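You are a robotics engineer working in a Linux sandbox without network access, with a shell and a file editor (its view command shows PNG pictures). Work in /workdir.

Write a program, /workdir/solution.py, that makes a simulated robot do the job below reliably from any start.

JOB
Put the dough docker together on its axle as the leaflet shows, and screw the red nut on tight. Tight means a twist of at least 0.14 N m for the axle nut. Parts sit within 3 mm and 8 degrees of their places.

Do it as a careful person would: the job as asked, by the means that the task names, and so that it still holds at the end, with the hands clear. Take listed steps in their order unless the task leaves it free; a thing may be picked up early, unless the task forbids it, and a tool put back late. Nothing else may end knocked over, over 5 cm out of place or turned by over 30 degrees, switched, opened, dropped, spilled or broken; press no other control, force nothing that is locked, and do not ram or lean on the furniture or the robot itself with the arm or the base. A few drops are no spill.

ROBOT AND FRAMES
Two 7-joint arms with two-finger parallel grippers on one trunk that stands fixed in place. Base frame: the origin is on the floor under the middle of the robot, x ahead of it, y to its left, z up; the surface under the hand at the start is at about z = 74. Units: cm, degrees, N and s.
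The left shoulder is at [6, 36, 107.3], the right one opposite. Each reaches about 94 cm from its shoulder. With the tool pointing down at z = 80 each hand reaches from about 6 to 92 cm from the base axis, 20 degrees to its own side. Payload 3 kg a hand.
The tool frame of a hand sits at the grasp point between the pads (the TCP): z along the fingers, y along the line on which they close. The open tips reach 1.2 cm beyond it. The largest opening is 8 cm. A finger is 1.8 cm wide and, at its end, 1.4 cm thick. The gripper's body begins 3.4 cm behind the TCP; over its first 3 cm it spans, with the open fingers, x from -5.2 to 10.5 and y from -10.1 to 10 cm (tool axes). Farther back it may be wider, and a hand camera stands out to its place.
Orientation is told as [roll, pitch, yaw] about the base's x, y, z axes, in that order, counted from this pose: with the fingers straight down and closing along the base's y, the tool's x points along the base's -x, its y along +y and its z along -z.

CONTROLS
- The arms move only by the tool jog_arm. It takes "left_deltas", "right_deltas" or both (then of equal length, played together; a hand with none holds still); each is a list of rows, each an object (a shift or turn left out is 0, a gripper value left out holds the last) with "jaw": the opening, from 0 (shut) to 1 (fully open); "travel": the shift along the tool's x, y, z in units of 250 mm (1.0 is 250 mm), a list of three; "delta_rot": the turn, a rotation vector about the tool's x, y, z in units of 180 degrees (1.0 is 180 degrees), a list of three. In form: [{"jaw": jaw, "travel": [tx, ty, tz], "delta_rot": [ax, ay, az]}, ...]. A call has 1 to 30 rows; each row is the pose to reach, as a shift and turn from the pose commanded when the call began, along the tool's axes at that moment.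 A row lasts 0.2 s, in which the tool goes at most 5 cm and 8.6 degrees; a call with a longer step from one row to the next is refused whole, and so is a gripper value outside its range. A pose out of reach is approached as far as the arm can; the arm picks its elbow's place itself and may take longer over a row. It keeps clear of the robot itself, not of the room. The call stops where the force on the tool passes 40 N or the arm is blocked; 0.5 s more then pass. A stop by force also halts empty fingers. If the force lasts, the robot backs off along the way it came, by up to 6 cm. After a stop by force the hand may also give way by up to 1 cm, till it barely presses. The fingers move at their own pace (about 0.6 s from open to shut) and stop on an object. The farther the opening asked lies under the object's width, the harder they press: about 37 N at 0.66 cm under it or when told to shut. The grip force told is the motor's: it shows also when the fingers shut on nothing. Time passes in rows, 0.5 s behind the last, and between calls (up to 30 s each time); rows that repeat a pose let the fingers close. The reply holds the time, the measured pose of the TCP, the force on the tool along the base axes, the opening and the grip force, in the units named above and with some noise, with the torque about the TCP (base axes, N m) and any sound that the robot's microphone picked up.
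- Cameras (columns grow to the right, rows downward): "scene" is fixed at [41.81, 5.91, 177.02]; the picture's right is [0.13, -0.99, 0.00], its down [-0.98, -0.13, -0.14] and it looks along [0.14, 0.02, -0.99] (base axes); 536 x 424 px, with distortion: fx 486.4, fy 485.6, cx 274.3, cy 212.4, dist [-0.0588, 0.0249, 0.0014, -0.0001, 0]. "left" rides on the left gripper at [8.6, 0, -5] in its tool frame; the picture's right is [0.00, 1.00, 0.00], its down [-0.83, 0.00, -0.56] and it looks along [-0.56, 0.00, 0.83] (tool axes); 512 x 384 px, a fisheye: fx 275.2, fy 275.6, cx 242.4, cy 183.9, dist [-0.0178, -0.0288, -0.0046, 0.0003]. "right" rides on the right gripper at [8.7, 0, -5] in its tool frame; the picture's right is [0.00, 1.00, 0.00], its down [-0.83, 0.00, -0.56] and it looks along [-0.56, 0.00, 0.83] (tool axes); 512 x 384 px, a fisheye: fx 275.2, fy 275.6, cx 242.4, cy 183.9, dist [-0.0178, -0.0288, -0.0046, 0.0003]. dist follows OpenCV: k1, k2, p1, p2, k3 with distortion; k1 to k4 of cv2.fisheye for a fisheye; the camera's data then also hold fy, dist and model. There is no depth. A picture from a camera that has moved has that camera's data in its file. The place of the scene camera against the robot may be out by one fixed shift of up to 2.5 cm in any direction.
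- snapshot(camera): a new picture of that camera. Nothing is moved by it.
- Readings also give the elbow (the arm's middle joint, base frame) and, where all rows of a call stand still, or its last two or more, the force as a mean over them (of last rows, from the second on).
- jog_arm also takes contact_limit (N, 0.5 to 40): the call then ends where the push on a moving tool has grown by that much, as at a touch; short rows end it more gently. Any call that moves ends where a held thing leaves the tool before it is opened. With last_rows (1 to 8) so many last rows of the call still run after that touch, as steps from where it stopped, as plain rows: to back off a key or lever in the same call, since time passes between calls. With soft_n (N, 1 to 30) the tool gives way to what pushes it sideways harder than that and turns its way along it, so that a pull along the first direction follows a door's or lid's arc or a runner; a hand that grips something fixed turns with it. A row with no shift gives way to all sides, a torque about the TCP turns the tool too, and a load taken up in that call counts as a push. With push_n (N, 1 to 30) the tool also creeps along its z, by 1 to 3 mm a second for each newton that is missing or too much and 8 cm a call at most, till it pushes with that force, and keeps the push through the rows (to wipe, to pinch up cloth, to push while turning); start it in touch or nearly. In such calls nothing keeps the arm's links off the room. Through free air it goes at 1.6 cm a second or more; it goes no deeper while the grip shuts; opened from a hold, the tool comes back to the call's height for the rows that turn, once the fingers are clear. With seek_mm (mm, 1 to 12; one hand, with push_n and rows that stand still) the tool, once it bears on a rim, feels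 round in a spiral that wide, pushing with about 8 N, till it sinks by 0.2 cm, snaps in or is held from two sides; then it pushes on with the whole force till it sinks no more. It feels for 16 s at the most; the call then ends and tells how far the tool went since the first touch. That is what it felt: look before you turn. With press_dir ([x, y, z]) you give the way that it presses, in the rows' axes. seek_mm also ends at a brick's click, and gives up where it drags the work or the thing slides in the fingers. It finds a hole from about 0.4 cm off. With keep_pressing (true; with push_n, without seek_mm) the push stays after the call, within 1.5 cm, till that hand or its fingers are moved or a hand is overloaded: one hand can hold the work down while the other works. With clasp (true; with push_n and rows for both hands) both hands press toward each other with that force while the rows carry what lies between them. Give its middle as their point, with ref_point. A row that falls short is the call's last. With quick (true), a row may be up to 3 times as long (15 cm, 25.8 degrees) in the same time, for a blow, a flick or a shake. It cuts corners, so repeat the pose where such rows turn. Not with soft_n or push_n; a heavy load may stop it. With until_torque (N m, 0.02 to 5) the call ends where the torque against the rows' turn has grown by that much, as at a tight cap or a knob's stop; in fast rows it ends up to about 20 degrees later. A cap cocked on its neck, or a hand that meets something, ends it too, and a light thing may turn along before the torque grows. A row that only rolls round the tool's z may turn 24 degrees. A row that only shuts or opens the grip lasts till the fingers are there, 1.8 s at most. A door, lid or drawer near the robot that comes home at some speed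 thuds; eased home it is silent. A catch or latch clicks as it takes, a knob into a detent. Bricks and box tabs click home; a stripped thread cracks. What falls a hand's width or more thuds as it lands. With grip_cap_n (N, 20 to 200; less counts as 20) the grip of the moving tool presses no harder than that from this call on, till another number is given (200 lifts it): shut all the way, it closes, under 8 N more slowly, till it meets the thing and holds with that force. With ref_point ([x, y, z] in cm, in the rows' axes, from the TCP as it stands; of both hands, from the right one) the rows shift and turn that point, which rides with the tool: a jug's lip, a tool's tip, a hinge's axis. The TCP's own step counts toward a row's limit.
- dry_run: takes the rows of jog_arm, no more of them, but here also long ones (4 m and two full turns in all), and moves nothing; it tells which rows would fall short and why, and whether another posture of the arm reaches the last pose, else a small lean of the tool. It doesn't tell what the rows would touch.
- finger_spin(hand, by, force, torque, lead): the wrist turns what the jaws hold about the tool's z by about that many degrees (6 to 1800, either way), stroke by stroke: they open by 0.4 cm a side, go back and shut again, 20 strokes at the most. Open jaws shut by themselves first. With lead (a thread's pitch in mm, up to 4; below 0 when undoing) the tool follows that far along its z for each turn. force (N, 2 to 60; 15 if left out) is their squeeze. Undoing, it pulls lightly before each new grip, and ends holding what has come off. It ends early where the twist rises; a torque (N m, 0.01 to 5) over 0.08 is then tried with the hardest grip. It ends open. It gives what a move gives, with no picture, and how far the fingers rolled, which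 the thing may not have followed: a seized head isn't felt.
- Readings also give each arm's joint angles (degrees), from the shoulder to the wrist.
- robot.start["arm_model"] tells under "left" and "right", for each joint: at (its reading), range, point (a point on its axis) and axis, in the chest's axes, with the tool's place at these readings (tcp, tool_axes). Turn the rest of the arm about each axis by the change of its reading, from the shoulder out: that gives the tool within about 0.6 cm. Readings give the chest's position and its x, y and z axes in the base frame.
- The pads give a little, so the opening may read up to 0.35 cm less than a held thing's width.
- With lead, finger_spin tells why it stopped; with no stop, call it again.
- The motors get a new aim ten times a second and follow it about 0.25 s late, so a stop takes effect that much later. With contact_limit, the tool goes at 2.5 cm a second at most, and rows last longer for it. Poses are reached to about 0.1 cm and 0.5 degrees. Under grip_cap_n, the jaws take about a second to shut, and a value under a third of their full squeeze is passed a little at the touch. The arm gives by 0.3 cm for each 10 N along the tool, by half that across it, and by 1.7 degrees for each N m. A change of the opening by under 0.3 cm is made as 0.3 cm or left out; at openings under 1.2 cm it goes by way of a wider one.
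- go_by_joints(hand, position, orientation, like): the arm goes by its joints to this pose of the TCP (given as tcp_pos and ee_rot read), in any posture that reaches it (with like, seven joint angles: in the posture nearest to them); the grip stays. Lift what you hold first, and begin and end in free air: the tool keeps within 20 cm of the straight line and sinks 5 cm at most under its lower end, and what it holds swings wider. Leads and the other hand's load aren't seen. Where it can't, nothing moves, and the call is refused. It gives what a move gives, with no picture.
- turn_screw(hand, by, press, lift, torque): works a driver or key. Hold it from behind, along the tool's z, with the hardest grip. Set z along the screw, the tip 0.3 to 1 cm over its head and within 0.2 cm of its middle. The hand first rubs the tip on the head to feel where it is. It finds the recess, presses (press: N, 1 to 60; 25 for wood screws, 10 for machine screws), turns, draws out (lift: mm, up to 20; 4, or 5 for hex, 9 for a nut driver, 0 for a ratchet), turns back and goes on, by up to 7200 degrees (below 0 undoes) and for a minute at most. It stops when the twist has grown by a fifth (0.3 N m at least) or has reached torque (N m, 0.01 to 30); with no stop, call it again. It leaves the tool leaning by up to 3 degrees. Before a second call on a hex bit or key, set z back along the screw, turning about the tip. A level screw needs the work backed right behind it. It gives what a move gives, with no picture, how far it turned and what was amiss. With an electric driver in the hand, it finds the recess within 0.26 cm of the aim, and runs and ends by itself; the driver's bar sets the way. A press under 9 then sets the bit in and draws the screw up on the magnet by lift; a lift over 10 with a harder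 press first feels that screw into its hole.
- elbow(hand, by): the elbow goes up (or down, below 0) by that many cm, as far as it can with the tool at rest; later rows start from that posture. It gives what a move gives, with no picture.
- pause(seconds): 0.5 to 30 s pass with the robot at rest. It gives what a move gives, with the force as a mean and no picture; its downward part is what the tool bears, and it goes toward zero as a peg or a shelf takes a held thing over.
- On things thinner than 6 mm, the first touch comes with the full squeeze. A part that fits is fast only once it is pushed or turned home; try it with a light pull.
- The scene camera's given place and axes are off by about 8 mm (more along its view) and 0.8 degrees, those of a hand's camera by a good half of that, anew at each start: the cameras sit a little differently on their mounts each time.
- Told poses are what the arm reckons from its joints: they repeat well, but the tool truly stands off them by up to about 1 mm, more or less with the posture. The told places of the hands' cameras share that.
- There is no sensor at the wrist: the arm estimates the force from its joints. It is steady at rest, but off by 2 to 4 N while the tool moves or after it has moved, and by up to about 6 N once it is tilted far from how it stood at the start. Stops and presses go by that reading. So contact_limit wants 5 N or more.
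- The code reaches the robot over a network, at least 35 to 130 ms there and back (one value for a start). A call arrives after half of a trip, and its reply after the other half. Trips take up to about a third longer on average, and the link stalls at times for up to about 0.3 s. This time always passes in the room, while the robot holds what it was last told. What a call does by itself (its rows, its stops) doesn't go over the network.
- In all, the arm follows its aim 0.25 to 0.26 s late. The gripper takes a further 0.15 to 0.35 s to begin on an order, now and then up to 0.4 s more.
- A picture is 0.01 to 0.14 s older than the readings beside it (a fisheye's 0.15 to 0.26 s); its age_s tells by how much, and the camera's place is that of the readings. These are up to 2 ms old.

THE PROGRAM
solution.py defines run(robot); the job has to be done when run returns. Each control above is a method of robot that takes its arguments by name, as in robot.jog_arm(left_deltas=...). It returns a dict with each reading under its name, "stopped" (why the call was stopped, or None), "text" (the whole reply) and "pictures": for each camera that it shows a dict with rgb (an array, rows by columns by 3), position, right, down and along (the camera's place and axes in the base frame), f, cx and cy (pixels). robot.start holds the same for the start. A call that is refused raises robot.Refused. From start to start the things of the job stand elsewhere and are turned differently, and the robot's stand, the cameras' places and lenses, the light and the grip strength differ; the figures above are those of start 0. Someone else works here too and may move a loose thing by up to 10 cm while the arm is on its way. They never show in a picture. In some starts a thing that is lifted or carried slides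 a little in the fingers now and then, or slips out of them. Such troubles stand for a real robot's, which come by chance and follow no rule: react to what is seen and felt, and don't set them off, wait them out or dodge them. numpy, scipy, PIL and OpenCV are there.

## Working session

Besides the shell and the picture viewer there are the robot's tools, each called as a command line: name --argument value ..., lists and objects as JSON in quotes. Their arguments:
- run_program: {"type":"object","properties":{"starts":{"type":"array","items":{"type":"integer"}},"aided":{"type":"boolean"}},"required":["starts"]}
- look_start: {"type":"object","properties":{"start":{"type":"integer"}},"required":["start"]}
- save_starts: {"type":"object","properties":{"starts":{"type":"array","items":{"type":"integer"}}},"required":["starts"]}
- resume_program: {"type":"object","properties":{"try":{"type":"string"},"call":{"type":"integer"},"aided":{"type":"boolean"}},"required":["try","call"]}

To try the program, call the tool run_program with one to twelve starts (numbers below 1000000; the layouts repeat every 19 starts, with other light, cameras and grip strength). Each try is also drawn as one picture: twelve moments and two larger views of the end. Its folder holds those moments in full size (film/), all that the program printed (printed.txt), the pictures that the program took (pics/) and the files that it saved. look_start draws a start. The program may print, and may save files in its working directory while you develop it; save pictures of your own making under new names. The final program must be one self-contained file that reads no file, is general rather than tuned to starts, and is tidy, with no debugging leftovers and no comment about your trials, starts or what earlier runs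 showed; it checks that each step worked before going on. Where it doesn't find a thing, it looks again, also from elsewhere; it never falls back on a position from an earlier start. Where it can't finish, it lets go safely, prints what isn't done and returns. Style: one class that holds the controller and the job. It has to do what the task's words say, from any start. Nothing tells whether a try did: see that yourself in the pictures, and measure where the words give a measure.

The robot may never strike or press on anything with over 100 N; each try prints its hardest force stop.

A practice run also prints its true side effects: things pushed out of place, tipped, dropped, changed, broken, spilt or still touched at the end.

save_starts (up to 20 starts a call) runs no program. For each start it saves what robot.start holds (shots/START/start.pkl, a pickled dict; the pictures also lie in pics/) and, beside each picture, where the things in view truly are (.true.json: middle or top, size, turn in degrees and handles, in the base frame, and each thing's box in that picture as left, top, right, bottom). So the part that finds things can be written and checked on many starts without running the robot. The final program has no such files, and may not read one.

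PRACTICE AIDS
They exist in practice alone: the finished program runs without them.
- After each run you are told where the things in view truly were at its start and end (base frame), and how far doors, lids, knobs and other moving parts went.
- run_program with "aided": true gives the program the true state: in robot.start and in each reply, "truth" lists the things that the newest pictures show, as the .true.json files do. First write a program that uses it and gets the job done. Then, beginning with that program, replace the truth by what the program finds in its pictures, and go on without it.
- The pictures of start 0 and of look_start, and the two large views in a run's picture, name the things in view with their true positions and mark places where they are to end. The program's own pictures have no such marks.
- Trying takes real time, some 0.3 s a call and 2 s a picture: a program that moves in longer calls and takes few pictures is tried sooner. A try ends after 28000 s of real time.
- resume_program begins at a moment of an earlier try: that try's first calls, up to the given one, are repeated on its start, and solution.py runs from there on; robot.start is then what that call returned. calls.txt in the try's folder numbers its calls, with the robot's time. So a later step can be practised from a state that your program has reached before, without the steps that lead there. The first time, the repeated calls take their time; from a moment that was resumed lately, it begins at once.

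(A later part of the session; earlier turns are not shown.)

run_program --starts '[96,98,99,100,102,103,104,105,106,107,110,112]' --aided true

```text
start 96: the program ran to its end; ended at 503 s after 351 calls; force stops 0; side effects: none; picture: runs/019_start96/film.png
truly, at the start (base frame, cm): end disc middle [43.6, -0.9, 74.4], turned -177.0 degrees; pin wheel middle [60.7, 32.3, 74.6], turned -173.0 degrees; wheel spacer middle [71.6, -17.0, 74.5], turned 122.0 degrees; pin wheel middle [65.8, 9.7, 74.6], turned 141.0 degrees; wheel spacer middle [68.9, -2.0, 74.5], turned 13.0 degrees; pin wheel middle [46.6, 14.2, 74.6], turned 87.0 degrees; wheel spacer middle [76.4, -9.2, 74.5], turned 68.0 degrees; pin wheel middle [50.7, -8.6, 74.6], turned -10.0 degrees; wheel spacer middle [57.1, -25.3, 74.5], turned -80.0 degrees; pin wheel middle [75.9, 7.1, 74.6], turned 2.0 degrees; end disc middle [63.8, 20.2, 74.4], turned 74.0 degrees; axle nut middle [54.5, 9.6, 74.9], turned -41.0 degrees; docker frame middle [63.3, -6.3, 82.8], turned -90.0 degrees; stone spring middle [55.3, -36.5, 74.8], turned -90.0 degrees; crank washer middle [62.3, -36.5, 74.2], turned -90.0 degrees; bed stone middle [55.3, -43.5, 74.8], turned -90.0 degrees
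truly, at the end (base frame, cm): end disc middle [43.6, -0.9, 74.4], turned -177.0 degrees; pin wheel middle [63.3, 1.0, 78.0], turned -166.0 degrees; pin wheel middle [65.8, 9.7, 74.6], turned 141.0 degrees; wheel spacer middle [68.9, -2.0, 74.5], turned 13.0 degrees; pin wheel middle [63.3, 0.9, 84.5], turned 135.0 degrees; wheel spacer middle [63.3, 1.0, 83.4], turned 90.0 degrees; pin wheel middle [63.3, 1.0, 80.2], turned -45.0 degrees; wheel spacer middle [63.3, 1.0, 81.2], turned -135.0 degrees; pin wheel middle [63.3, 1.0, 82.3], turned 14.0 degrees; end disc middle [63.3, 1.0, 77.0], turned 103.0 degrees; axle nut middle [54.5, 9.6, 74.9], turned -41.0 degrees; stone spring middle [55.3, -36.5, 74.8], turned -90.0 degrees; bed stone middle [55.3, -43.5, 74.8], turned -90.0 degrees; cork pad middle [55.3, -51.5, 74.4], turned -90.0 degrees; stone casing middle [63.8, -43.5, 76.6], turned -90.0 degrees; crank washer middle [62.3, -36.5, 74.2], turned -90.0 degrees
Stopped: the spacer could not be put on the axle. Not done: spacer, wheel, disc, nut.

start 98: the program ran to its end; ended at 734 s after 405 calls; force stops 1, the hardest at 40 N; side effects: none; picture: runs/019_start98/film.png
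truly, at the start (base frame, cm): end disc middle [43.2, -20.8, 74.4], turned -57.0 degrees; pin wheel middle [49.9, -4.2, 74.6], turned -146.0 degrees; wheel spacer middle [54.0, -24.1, 74.5], turned -134.0 degrees; pin wheel middle [76.7, 0.8, 74.6], turned 164.0 degrees; wheel spacer middle [68.9, -17.8, 74.5], turned 135.0 degrees; pin wheel middle [64.6, 23.7, 74.6], turned 52.0 degrees; wheel spacer middle [55.1, 12.6, 74.5], turned -52.0 degrees; pin wheel middle [54.5, 21.1, 74.6], turned 13.0 degrees; wheel spacer middle [71.5, -23.0, 74.5], turned 13.0 degrees; pin wheel middle [71.7, 14.5, 74.6], turned -155.0 degrees; end disc middle [79.4, 19.1, 74.4], turned -156.0 degrees; axle nut middle [53.5, 5.6, 74.9], turned 173.0 degrees; docker frame middle [63.3, -6.3, 82.8], turned -90.0 degrees; stone spring middle [55.3, -36.5, 74.8], turned -90.0 degrees; crank washer middle [62.3, -36.5, 74.2], turned -90.0 degrees; bed stone middle [55.3, -43.5, 74.8], turned -90.0 degrees
truly, at the end (base frame, cm): end disc middle [63.3, 1.0, 87.7], turned -86.0 degrees; pin wheel middle [63.3, 1.1, 80.2], turned 169.0 degrees; wheel spacer middle [63.3, 1.0, 85.6], turned -107.0 degrees; pin wheel middle [63.3, 1.0, 86.7], turned -165.0 degrees; wheel spacer middle [63.3, 1.0, 83.4], turned 34.0 degrees; pin wheel middle [63.3, 1.0, 78.0], turned 82.0 degrees; pin wheel middle [63.3, 1.0, 82.3], turned 45.0 degrees; wheel spacer middle [63.3, 1.0, 81.2], turned -102.0 degrees; pin wheel middle [63.3, 1.0, 84.5], turned -134.0 degrees; end disc middle [63.3, 1.1, 77.0], turned -136.0 degrees; axle nut middle [63.3, 1.1, 89.1], turned -37.0 degrees; stone spring middle [55.3, -36.5, 74.8], turned -90.0 degrees; bed stone middle [55.3, -43.5, 74.8], turned -90.0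 degrees; cork pad middle [55.3, -51.5, 74.4], turned -90.0 degrees; stone casing middle [63.8, -43.5, 76.6], turned -90.0 degrees; crank washer middle [62.3, -36.5, 74.2], turned -90.0 degrees

start 99: the program ran to its end; ended at 656 s after 511 calls; force stops 0; side effects: none; picture: runs/019_start99/film.png
truly, at the start (base frame, cm): end disc middle [53.6, 2.0, 74.4], turned -28.0 degrees; pin wheel middle [51.7, -5.4, 74.6], turned 164.0 degrees; wheel spacer middle [73.8, -12.3, 74.5], turned -132.0 degrees; pin wheel middle [73.9, 3.0, 74.6], turned 45.0 degrees; wheel spacer middle [55.0, -29.8, 74.5], turned -91.0 degrees; pin wheel middle [60.7, 11.2, 74.6], turned -47.0 degrees; wheel spacer middle [41.6, -14.9, 74.5], turned 164.0 degrees; pin wheel middle [47.0, 7.6, 74.6], turned -9.0 degrees; wheel spacer middle [80.1, 5.7, 74.5], turned 171.0 degrees; pin wheel middle [80.5, 25.2, 74.6], turned -159.0 degrees; end disc middle [58.2, 22.1, 74.4], turned 134.0 degrees; axle nut middle [48.0, -29.0, 74.9], turned -49.0 degrees; docker frame middle [63.3, -6.3, 82.8], turned -90.0 degrees; stone spring middle [55.3, -36.5, 74.8], turned -90.0 degrees; crank washer middle [62.3, -36.5, 74.2], turned -90.0 degrees; crank nut middle [70.3, -36.0, 74.9], turned -90.0 degrees
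truly, at the end (base frame, cm): end disc middle [63.3, 1.0, 77.0], turned 25.0 degrees; pin wheel middle [63.3, 1.0, 86.7], turned 135.0 degrees; wheel spacer middle [63.3, 1.0, 79.1], turned 88.0 degrees; pin wheel middle [63.3, 1.0, 84.5], turned -15.0 degrees; wheel spacer middle [63.3, 1.0, 81.2], turned -52.0 degrees; pin wheel middle [63.3, 1.0, 78.0], turned -14.0 degrees; wheel spacer middle [63.3, 1.0, 83.4], turned 125.0 degrees; pin wheel middle [63.3, 1.0, 82.3], turned -77.0 degrees; wheel spacer middle [63.3, 1.0, 85.6], turned -170.0 degrees; pin wheel middle [63.3, 1.0, 80.2], turned -136.0 degrees; end disc middle [58.2, 22.1, 74.4], turned 134.0 degrees; axle nut middle [48.0, -29.0, 74.9], turned -49.0 degrees; stone spring middle [55.3, -36.5, 74.8], turned -90.0 degrees; bed stone middle [55.3, -43.5, 74.8], turned -90.0 degrees; cork pad middle [55.3, -51.5, 74.4], turned -90.0 degrees; stone casing middle [63.8, -43.5, 76.6], turned -90.0 degrees
Stopped: the disc could not be put on the axle. Not done: disc, nut.

start 100: the program ran to its end; ended at 871 s after 556 calls; force stops 0; side effects: none; picture: runs/019_start100/film.png
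truly, at the start (base frame, cm): end disc middle [64.7, 10.7, 74.4], turned -119.0 degrees; pin wheel middle [56.1, 12.3, 74.6], turned 84.0 degrees; wheel spacer middle [74.2, -29.2, 74.5], turned -83.0 degrees; pin wheel middle [69.8, 29.8, 74.6], turned 168.0 degrees; wheel spacer middle [64.8, -17.6, 74.5], turned 48.0 degrees; pin wheel middle [85.9, -1.0, 74.6], turned 65.0 degrees; wheel spacer middle [53.1, -12.3, 74.5], turned 4.0 degrees; pin wheel middle [85.2, 21.9, 74.6], turned 122.0 degrees; wheel spacer middle [66.8, -12.9, 74.5], turned 123.0 degrees; pin wheel middle [85.6, -9.4, 74.6], turned 77.0 degrees; end disc middle [61.9, -5.2, 74.4], turned -143.0 degrees; axle nut middle [73.0, 12.5, 74.9], turned 122.0 degrees; docker frame middle [73.3, -6.4, 82.8], turned -90.0 degrees
truly, at the end (base frame, cm): end disc middle [73.3, 1.0, 77.0], turned -169.0 degrees; pin wheel middle [73.3, 1.0, 80.2], turned 105.0 degrees; wheel spacer middle [73.3, 1.0, 83.4], turned 0.0 degrees; pin wheel middle [73.3, 1.0, 78.0], turned -167.0 degrees; pin wheel middle [85.9, -1.0, 74.6], turned 65.0 degrees; pin wheel middle [73.3, 0.9, 82.3], turned 135.0 degrees; wheel spacer middle [66.8, -12.9, 74.5], turned 123.0 degrees; pin wheel middle [85.6, -9.4, 74.6], turned 77.0 degrees; end disc middle [61.9, -5.2, 74.4], turned -143.0 degrees; axle nut middle [73.0, 12.5, 74.9], turned 122.0 degrees; stone spring middle [65.3, -36.5, 74.8], turned -90.0 degrees; bed stone middle [65.3, -43.5, 74.8], turned -90.0 degrees; cork pad middle [65.3, -51.5, 74.4], turned -90.0 degrees
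Stopped: the wheel could not be put on the axle. Not done: wheel, spacer, wheel, disc, nut.

start 102: the program ran to its end; ended at 1434 s after 1035 calls; force stops 0; side effects: none; picture: runs/019_start102/film.png
truly, at the start (base frame, cm): end disc middle [49.8, 6.3, 74.4], turned -19.0 degrees; pin wheel middle [62.4, -17.3, 74.6], turned -101.0 degrees; wheel spacer middle [78.3, 9.7, 74.5], turned 144.0 degrees; pin wheel middle [91.3, 24.4, 74.6], turned -13.0 degrees; wheel spacer middle [50.3, -3.0, 74.5], turned -58.0 degrees; pin wheel middle [68.1, 24.2, 74.6], turned -147.0 degrees; wheel spacer middle [72.7, 8.0, 74.5], turned -162.0 degrees; pin wheel middle [69.3, 14.5, 74.6], turned -154.0 degrees; wheel spacer middle [76.0, -12.0, 74.5], turned 86.0 degrees; pin wheel middle [76.5, 0.2, 74.6], turned -138.0 degrees; end disc middle [51.6, 16.7, 74.4], turned -163.0 degrees; axle nut middle [74.2, -17.9, 74.9], turned -88.0 degrees; docker frame middle [63.3, -1.3, 82.8], turned -90.0 degrees; stone spring middle [55.3, -31.5, 74.8], turned -90.0 degrees; crank washer middle [62.3, -31.5, 74.2], turned -90.0 degrees; stone casing middle [63.8, -38.5, 76.6], turned -90.0 degrees
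truly, at the end (base frame, cm): end disc middle [63.3, 6.1, 77.0], turned -69.0 degrees; pin wheel middle [63.3, 6.1, 78.0], turned -47.0 degrees; wheel spacer middle [63.2, 6.1, 85.6], turned 145.0 degrees; pin wheel middle [91.3, 24.4, 74.6], turned -13.0 degrees; wheel spacer middle [63.3, 6.1, 81.2], turned -111.0 degrees; pin wheel middle [63.2, 6.0, 82.3], turned -105.0 degrees; wheel spacer middle [63.2, 6.1, 83.4], turned -32.0 degrees; pin wheel middle [63.3, 6.1, 80.2], turned -165.0 degrees; wheel spacer middle [63.3, 6.1, 79.1], turned 56.0 degrees; pin wheel middle [63.2, 6.1, 84.5], turned -167.0 degrees; end disc middle [51.6, 16.7, 74.4], turned -163.0 degrees; axle nut middle [74.2, -17.9, 74.9], turned -88.0 degrees; bed stone middle [55.3, -38.5, 74.8], turned -90.0 degrees; stone spring middle [55.3, -31.5, 74.8], turned -90.0 degrees; cork pad middle [55.3, -46.5, 74.4], turned -90.0 degrees; stone casing middle [63.8, -38.5, 76.6], turned -90.0 degrees
Stopped: the wheel could not be put on the axle. Not done: wheel, disc, nut.

start 103: the program ran to its end; ended at 677 s after 373 calls; force stops 0; side effects: none; picture: runs/019_start103/film.png
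truly, at the start (base frame, cm): end disc middle [63.5, -27.7, 74.4], turned -120.0 degrees; pin wheel middle [58.0, 15.6, 74.6], turned 19.0 degrees; wheel spacer middle [68.2, -18.8, 74.5], turned 32.0 degrees; pin wheel middle [67.1, 32.7, 74.6], turned -88.0 degrees; wheel spacer middle [42.7, -15.2, 74.5], turned 14.0 degrees; pin wheel middle [51.6, -15.2, 74.6], turned 1.0 degrees; wheel spacer middle [53.2, -5.9, 74.5], turned -122.0 degrees; pin wheel middle [77.1, 17.8, 74.6], turned 37.0 degrees; wheel spacer middle [72.1, -0.4, 74.5], turned -178.0 degrees; pin wheel middle [74.0, -10.4, 74.6], turned 151.0 degrees; end disc middle [65.3, 15.3, 74.4], turned 68.0 degrees; axle nut middle [45.8, -9.2, 74.9], turned 69.0 degrees; docker frame middle [63.3, -6.4, 82.8], turned -90.0 degrees; stone spring middle [55.3, -36.5, 74.8], turned -90.0 degrees; crank washer middle [62.3, -36.5, 74.2], turned -90.0 degrees; stone casing middle [63.8, -43.5, 76.6], turned -90.0 degrees
truly, at the end (base frame, cm): end disc middle [63.3, 0.9, 87.7], turned -50.0 degrees; pin wheel middle [63.3, 0.9, 80.2], turned 45.0 degrees; wheel spacer middle [63.3, 0.9, 85.6], turned -57.0 degrees; pin wheel middle [63.3, 0.9, 78.0], turned -75.0 degrees; wheel spacer middle [63.3, 0.9, 81.2], turned -26.0 degrees; pin wheel middle [63.3, 0.9, 82.3], turned -45.0 degrees; pin wheel middle [63.3, 0.9, 84.5], turned 78.0 degrees; wheel spacer middle [63.3, 0.9, 83.4], turned -17.0 degrees; pin wheel middle [63.3, 0.9, 86.7], turned -15.0 degrees; end disc middle [63.3, 0.9, 77.0], turned 98.0 degrees; axle nut middle [63.3, 1.0, 89.1], turned 129.0 degrees; stone spring middle [55.3, -36.5, 74.8], turned -90.0 degrees; bed stone middle [55.3, -43.5, 74.8], turned -90.0 degrees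; cork pad middle [55.3, -51.5, 74.4], turned -90.0 degrees; stone casing middle [63.8, -43.5, 76.6], turned -90.0 degrees; crank washer middle [62.3, -36.5, 74.2], turned -90.0 degrees

start 104: the program ran to its end; ended at 793 s after 459 calls; force stops 0; side effects: none; picture: runs/019_start104/film.png
truly, at the start (base frame, cm): end disc middle [70.3, -7.1, 74.4], turned 51.0 degrees; pin wheel middle [62.7, 38.0, 74.6], turned -120.0 degrees; wheel spacer middle [54.1, 8.1, 74.5], turned -166.0 degrees; pin wheel middle [44.9, 11.0, 74.6], turned -62.0 degrees; wheel spacer middle [61.1, -9.4, 74.5], turned -112.0 degrees; pin wheel middle [73.3, 30.1, 74.6], turned 144.0 degrees; wheel spacer middle [72.0, 1.8, 74.5], turned 73.0 degrees; pin wheel middle [61.9, 20.2, 74.6], turned 16.0 degrees; wheel spacer middle [69.6, 21.0, 74.5], turned 124.0 degrees; pin wheel middle [68.9, -16.8, 74.6], turned 81.0 degrees; end disc middle [44.8, 22.3, 74.4], turned -125.0 degrees; axle nut middle [70.7, 14.7, 74.9], turned -24.0 degrees; stone casing middle [63.8, -33.5, 76.6], turned -90.0 degrees; stone spring middle [55.3, -26.5, 74.8], turned -90.0 degrees; crank washer middle [62.3, -26.5, 74.2], turned -90.0 degrees; bed stone middle [55.3, -33.5, 74.8], turned -90.0 degrees
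truly, at the end (base frame, cm): end disc middle [63.3, 11.0, 87.7], turned -57.0 degrees; pin wheel middle [63.2, 11.0, 78.0], turned -100.0 degrees; wheel spacer middle [63.2, 11.0, 81.2], turned -135.0 degrees; pin wheel middle [63.2, 11.0, 80.2], turned -9.0 degrees; wheel spacer middle [63.2, 11.0, 85.6], turned 149.0 degrees; pin wheel middle [63.2, 11.0, 86.7], turned 168.0 degrees; wheel spacer middle [63.2, 11.0, 83.4], turned -98.0 degrees; pin wheel middle [63.2, 11.0, 82.3], turned 77.0 degrees; wheel spacer middle [63.2, 11.0, 79.1], turned 152.0 degrees; pin wheel middle [63.2, 11.0, 84.5], turned 167.0 degrees; end disc middle [63.3, 11.0, 77.0], turned -94.0 degrees; axle nut middle [63.3, 11.0, 89.1], turned -62.0 degrees; bed stone middle [55.3, -33.5, 74.8], turned -90.0 degrees; cork pad middle [55.3, -41.5, 74.4], turned -90.0 degrees; stone spring middle [55.3, -26.5, 74.8], turned -90.0 degrees; stone casing middle [63.8, -33.5, 76.6], turned -90.0 degrees

start 105: the program ran to its end; ended at 1036 s after 608 calls; force stops 0; side effects: none; picture: runs/019_start105/film.png
truly, at the start (base frame, cm): end disc middle [58.6, -0.9, 74.4], turned -172.0 degrees; pin wheel middle [76.1, 20.0, 74.6], turned -112.0 degrees; wheel spacer middle [49.9, 6.8, 74.5], turned 165.0 degrees; pin wheel middle [49.6, -0.8, 74.6], turned 19.0 degrees; wheel spacer middle [62.5, -21.8, 74.5], turned 127.0 degrees; pin wheel middle [62.8, 19.3, 74.6], turned 78.0 degrees; wheel spacer middle [74.8, -17.8, 74.5], turned 44.0 degrees; pin wheel middle [74.1, 33.5, 74.6], turned 162.0 degrees; wheel spacer middle [69.6, -17.3, 74.5], turned -38.0 degrees; pin wheel middle [90.0, 35.0, 74.6], turned 58.0 degrees; end disc middle [80.6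, -2.4, 74.4], turned -24.0 degrees; axle nut middle [56.0, -8.4, 74.9], turned 52.0 degrees; stone spring middle [60.3, -31.5, 74.8], turned -90.0 degrees; docker frame middle [68.3, -1.4, 82.8], turned -90.0 degrees; bed stone middle [60.3, -38.5, 74.8], turned -90.0 degrees; crank washer middle [67.3, -31.5, 74.2], turned -90.0 degrees
truly, at the end (base frame, cm): end disc middle [68.3, 6.0, 87.7], turned 179.0 degrees; pin wheel middle [68.3, 5.9, 82.3], turned -76.0 degrees; pin wheel middle [68.3, 5.9, 84.5], turned 75.0 degrees; wheel spacer middle [68.3, 5.9, 85.6], turned 179.0 degrees; pin wheel middle [68.2, 6.0, 78.0], turned 103.0 degrees; wheel spacer middle [68.3, 6.0, 83.4], turned -27.0 degrees; pin wheel middle [68.2, 5.9, 80.2], turned 166.0 degrees; pin wheel middle [68.3, 5.9, 86.7], turned 15.0 degrees; end disc middle [68.3, 5.9, 77.0], turned 138.0 degrees; axle nut middle [68.3, 6.0, 89.1], turned -43.0 degrees; bed stone middle [60.3, -38.5, 74.8], turned -90.0 degrees; stone spring middle [60.3, -31.5, 74.8], turned -90.0 degrees; cork pad middle [60.3, -46.5, 74.4], turned -90.0 degrees; stone casing middle [68.8, -38.5, 76.6], turned -90.0 degrees; crank washer middle [67.3, -31.5, 74.2], turned -90.0 degrees; runner stone middle [68.3, -47.2, 75.0], turned -90.0 degrees

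start 106: the program ran to its end; ended at 1607 s after 1170 calls; force stops 0; side effects: none; picture: runs/019_start106/film.png
truly, at the start (base frame, cm): end disc middle [78.5, -25.7, 74.4], turned 105.0 degrees; pin wheel middle [76.1, 34.6, 74.6], turned 89.0 degrees; wheel spacer middle [52.2, -2.6, 74.5], turned 132.0 degrees; pin wheel middle [51.5, 4.4, 74.6], turned 51.0 degrees; wheel spacer middle [76.6, -12.1, 74.5], turned 42.0 degrees; pin wheel middle [57.7, -14.6, 74.6], turned 82.0 degrees; wheel spacer middle [77.5, -0.7, 74.5], turned -88.0 degrees; pin wheel middle [65.8, 28.7, 74.6], turned -82.0 degrees; wheel spacer middle [61.0, 11.9, 74.5], turned 92.0 degrees; pin wheel middle [73.2, 21.0, 74.6], turned 162.0 degrees; end disc middle [80.4, 6.8, 74.4], turned -162.0 degrees; axle nut middle [60.8, -0.5, 74.9], turned 96.0 degrees; stone spring middle [60.3, -31.5, 74.8], turned -90.0 degrees; bed stone middle [60.3, -38.5, 74.8], turned -90.0 degrees; stone casing middle [68.8, -38.5, 76.6], turned -90.0 degrees; crank washer middle [67.3, -31.5, 74.2], turned -90.0 degrees
truly, at the end (base frame, cm): end disc middle [68.3, 6.0, 77.0], turned 134.0 degrees; pin wheel middle [72.3, 23.2, 75.0], turned -131.0 degrees; pin wheel middle [68.4, 6.0, 80.2], turned 105.0 degrees; wheel spacer middle [68.4, 6.0, 81.2], turned 32.0 degrees; pin wheel middle [68.3, 6.0, 78.0], turned 45.0 degrees; wheel spacer middle [77.5, -0.7, 74.5], turned -88.0 degrees; pin wheel middle [68.3, 6.0, 82.3], turned -75.0 degrees; wheel spacer middle [68.3, 6.0, 83.4], turned 91.0 degrees; pin wheel middle [73.0, 19.9, 74.6], turned 175.0 degrees; end disc middle [80.4, 6.8, 74.4], turned -162.0 degrees; axle nut middle [60.8, -0.5, 74.9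], turned 96.0 degrees; bed stone middle [60.3, -38.5, 74.8], turned -90.0 degrees; stone spring middle [60.3, -31.5, 74.8], turned -90.0 degrees; cork pad middle [60.3, -46.5, 74.4], turned -90.0 degrees; stone casing middle [68.8, -38.5, 76.6], turned -90.0 degrees; crank washer middle [67.3, -31.5, 74.2], turned -90.0 degrees
Stopped: the wheel could not be put on the axle. Not done: wheel, spacer, wheel, disc, nut.

start 107: the program ran to its end; ended at 721 s after 548 calls; force stops 0; side effects: none; picture: runs/019_start107/film.png
truly, at the start (base frame, cm): end disc middle [59.3, 35.9, 74.4], turned -1.0 degrees; pin wheel middle [45.5, 19.5, 74.6], turned -144.0 degrees; wheel spacer middle [44.4, 2.4, 74.5], turned -124.0 degrees; pin wheel middle [77.4, 16.0, 74.6], turned -153.0 degrees; wheel spacer middle [67.4, -16.1, 74.5], turned 48.0 degrees; pin wheel middle [55.6, -5.5, 74.6], turned -73.0 degrees; wheel spacer middle [68.2, -9.9, 74.5], turned -57.0 degrees; pin wheel middle [70.1, 28.8, 74.6], turned -6.0 degrees; wheel spacer middle [73.1, -5.4, 74.5], turned -95.0 degrees; pin wheel middle [59.4, 23.0, 74.6], turned -139.0 degrees; end disc middle [71.1, -0.3, 74.4], turned 2.0 degrees; axle nut middle [69.4, 15.8, 74.9], turned -35.0 degrees; docker frame middle [63.3, 3.6, 82.8], turned -90.0 degrees; stone spring middle [55.3, -26.5, 74.8], turned -90.0 degrees
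truly, at the end (base frame, cm): end disc middle [63.2, 11.0, 77.0], turned 11.0 degrees; pin wheel middle [63.3, 11.0, 84.5], turned -105.0 degrees; wheel spacer middle [63.2, 11.0, 79.1], turned -86.0 degrees; pin wheel middle [63.2, 11.0, 80.2], turned -135.0 degrees; wheel spacer middle [63.3, 11.0, 85.6], turned 96.0 degrees; pin wheel middle [63.3, 11.0, 86.7], turned -74.0 degrees; wheel spacer middle [63.2, 11.0, 81.2], turned -146.0 degrees; pin wheel middle [63.2, 11.0, 78.0], turned 15.0 degrees; wheel spacer middle [63.3, 11.0, 83.4], turned 144.0 degrees; pin wheel middle [63.3, 11.0, 82.3], turned -102.0 degrees; end disc middle [63.3, 11.0, 87.7], turned -148.0 degrees; axle nut middle [63.8, 23.0, 75.0], turned 102.0 degrees; bed stone middle [55.3, -33.5, 74.8], turned -90.0 degrees; cork pad middle [55.3, -41.5, 74.4], turned -90.0 degrees; stone spring middle [55.3, -26.5, 74.8], turned -90.0 degrees; stone casing middle [63.8, -33.5, 76.6], turned -90.0 degrees
Stopped: the nut could not be put on the axle. Not done: nut.

start 110: the program ran to its end; ended at 763 s after 445 calls; force stops 0; side effects: none; picture: runs/019_start110/film.png
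truly, at the start (base frame, cm): end disc middle [74.3, -3.0, 74.4], turned -42.0 degrees; pin wheel middle [70.1, 13.1, 74.6], turned 126.0 degrees; wheel spacer middle [56.7, 21.5, 74.5], turned 39.0 degrees; pin wheel middle [65.4, 44.3, 74.6], turned 5.0 degrees; wheel spacer middle [45.5, -11.7, 74.5], turned 96.0 degrees; pin wheel middle [36.7, 20.0, 74.6], turned 173.0 degrees; wheel spacer middle [53.6, 2.4, 74.5], turned 89.0 degrees; pin wheel middle [58.4, 32.4, 74.6], turned -96.0 degrees; wheel spacer middle [71.5, 5.9, 74.5], turned 35.0 degrees; pin wheel middle [71.1, 25.3, 74.6], turned -102.0 degrees; end disc middle [51.4, 19.6, 74.4], turned -15.0 degrees; axle nut middle [45.5, -4.9, 74.9], turned 166.0 degrees; docker frame middle [63.3, 3.6, 82.8], turned -90.0 degrees; stone spring middle [55.3, -26.5, 74.8], turned -90.0 degrees; crank washer middle [62.3, -26.5, 74.2], turned -90.0 degrees; bed stone middle [55.3, -33.5, 74.8], turned -90.0 degrees
truly, at the end (base frame, cm): end disc middle [63.3, 11.0, 87.7], turned -71.0 degrees; pin wheel middle [63.3, 11.0, 86.7], turned -135.0 degrees; wheel spacer middle [63.3, 11.0, 79.1], turned 70.0 degrees; pin wheel middle [63.3, 11.0, 80.2], turned 12.0 degrees; wheel spacer middle [63.3, 11.0, 81.2], turned 57.0 degrees; pin wheel middle [63.3, 11.0, 84.5], turned -134.0 degrees; wheel spacer middle [63.3, 11.0, 83.4], turned 77.0 degrees; pin wheel middle [63.3, 11.0, 82.3], turned 77.0 degrees; wheel spacer middle [63.3, 11.0, 85.6], turned -164.0 degrees; pin wheel middle [63.3, 11.0, 78.0], turned -77.0 degrees; end disc middle [63.3, 11.1, 77.0], turned 13.0 degrees; axle nut middle [63.3, 11.0, 89.1], turned 116.0 degrees; bed stone middle [55.3, -33.5, 74.8], turned -90.0 degrees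; cork pad middle [55.3, -41.5, 74.4], turned -90.0 degrees; stone spring middle [55.3, -26.5, 74.8], turned -90.0 degrees; stone casing middle [63.8, -33.5, 76.6], turned -90.0 degrees

start 112: the program ran to its end; ended at 713 s after 419 calls; force stops 0; side effects: none; picture: runs/019_start112/film.png
truly, at the start (base frame, cm): end disc middle [65.3, 17.9, 74.4], turned -137.0 degrees; pin wheel middle [62.6, 26.0, 74.6], turned 105.0 degrees; wheel spacer middle [54.7, 1.9, 74.5], turned 11.0 degrees; pin wheel middle [35.1, 10.9, 74.6], turned -175.0 degrees; pin wheel middle [53.9, 23.9, 74.6], turned 171.0 degrees; wheel spacer middle [44.0, 4.0, 74.5], turned -158.0 degrees; pin wheel middle [60.9, 36.4, 74.6], turned -38.0 degrees; wheel spacer middle [68.5, -17.1, 74.5], turned 34.0 degrees; pin wheel middle [74.9, 31.6, 74.6], turned 154.0 degrees; end disc middle [74.4, -12.6, 74.4], turned -73.0 degrees; axle nut middle [76.0, 3.4, 74.9], turned 40.0 degrees; docker frame middle [63.3, -1.3, 82.8], turned -90.0 degrees; stone spring middle [55.3, -31.5, 74.8], turned -90.0 degrees; crank washer middle [62.3, -31.5, 74.2], turned -90.0 degrees; crank nut middle [70.3, -31.0, 74.9], turned -90.0 degrees; stone casing middle [63.8, -38.5, 76.6], turned -90.0 degrees
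truly, at the end (base frame, cm): end disc middle [63.3, 6.0, 87.7], turned -86.0 degrees; pin wheel middle [63.3, 6.0, 82.3], turned 134.0 degrees; wheel spacer middle [63.3, 6.0, 83.4], turned 11.0 degrees; pin wheel middle [63.3, 6.0, 86.7], turned -134.0 degrees; wheel spacer middle [63.3, 6.0, 85.6], turned 100.0 degrees; pin wheel middle [63.3, 6.0, 78.0], turned -168.0 degrees; wheel spacer middle [63.3, 6.0, 79.1], turned -99.0 degrees; pin wheel middle [63.3, 6.0, 84.5], turned -15.0 degrees; wheel spacer middle [63.3, 6.0, 81.2], turned 28.0 degrees; pin wheel middle [63.3, 6.0, 80.2], turned 169.0 degrees; end disc middle [63.2, 6.0, 77.0], turned -92.0 degrees; axle nut middle [63.3, 6.0, 89.1], turned 82.0 degrees; bed stone middle [55.3, -38.5, 74.8], turned -90.0 degrees; stone spring middle [55.3, -31.5, 74.8], turned -90.0 degrees; cork pad middle [55.3, -46.5, 74.4], turned -90.0 degrees; stone casing middle [63.8, -38.5, 76.6], turned -90.0 degrees
```

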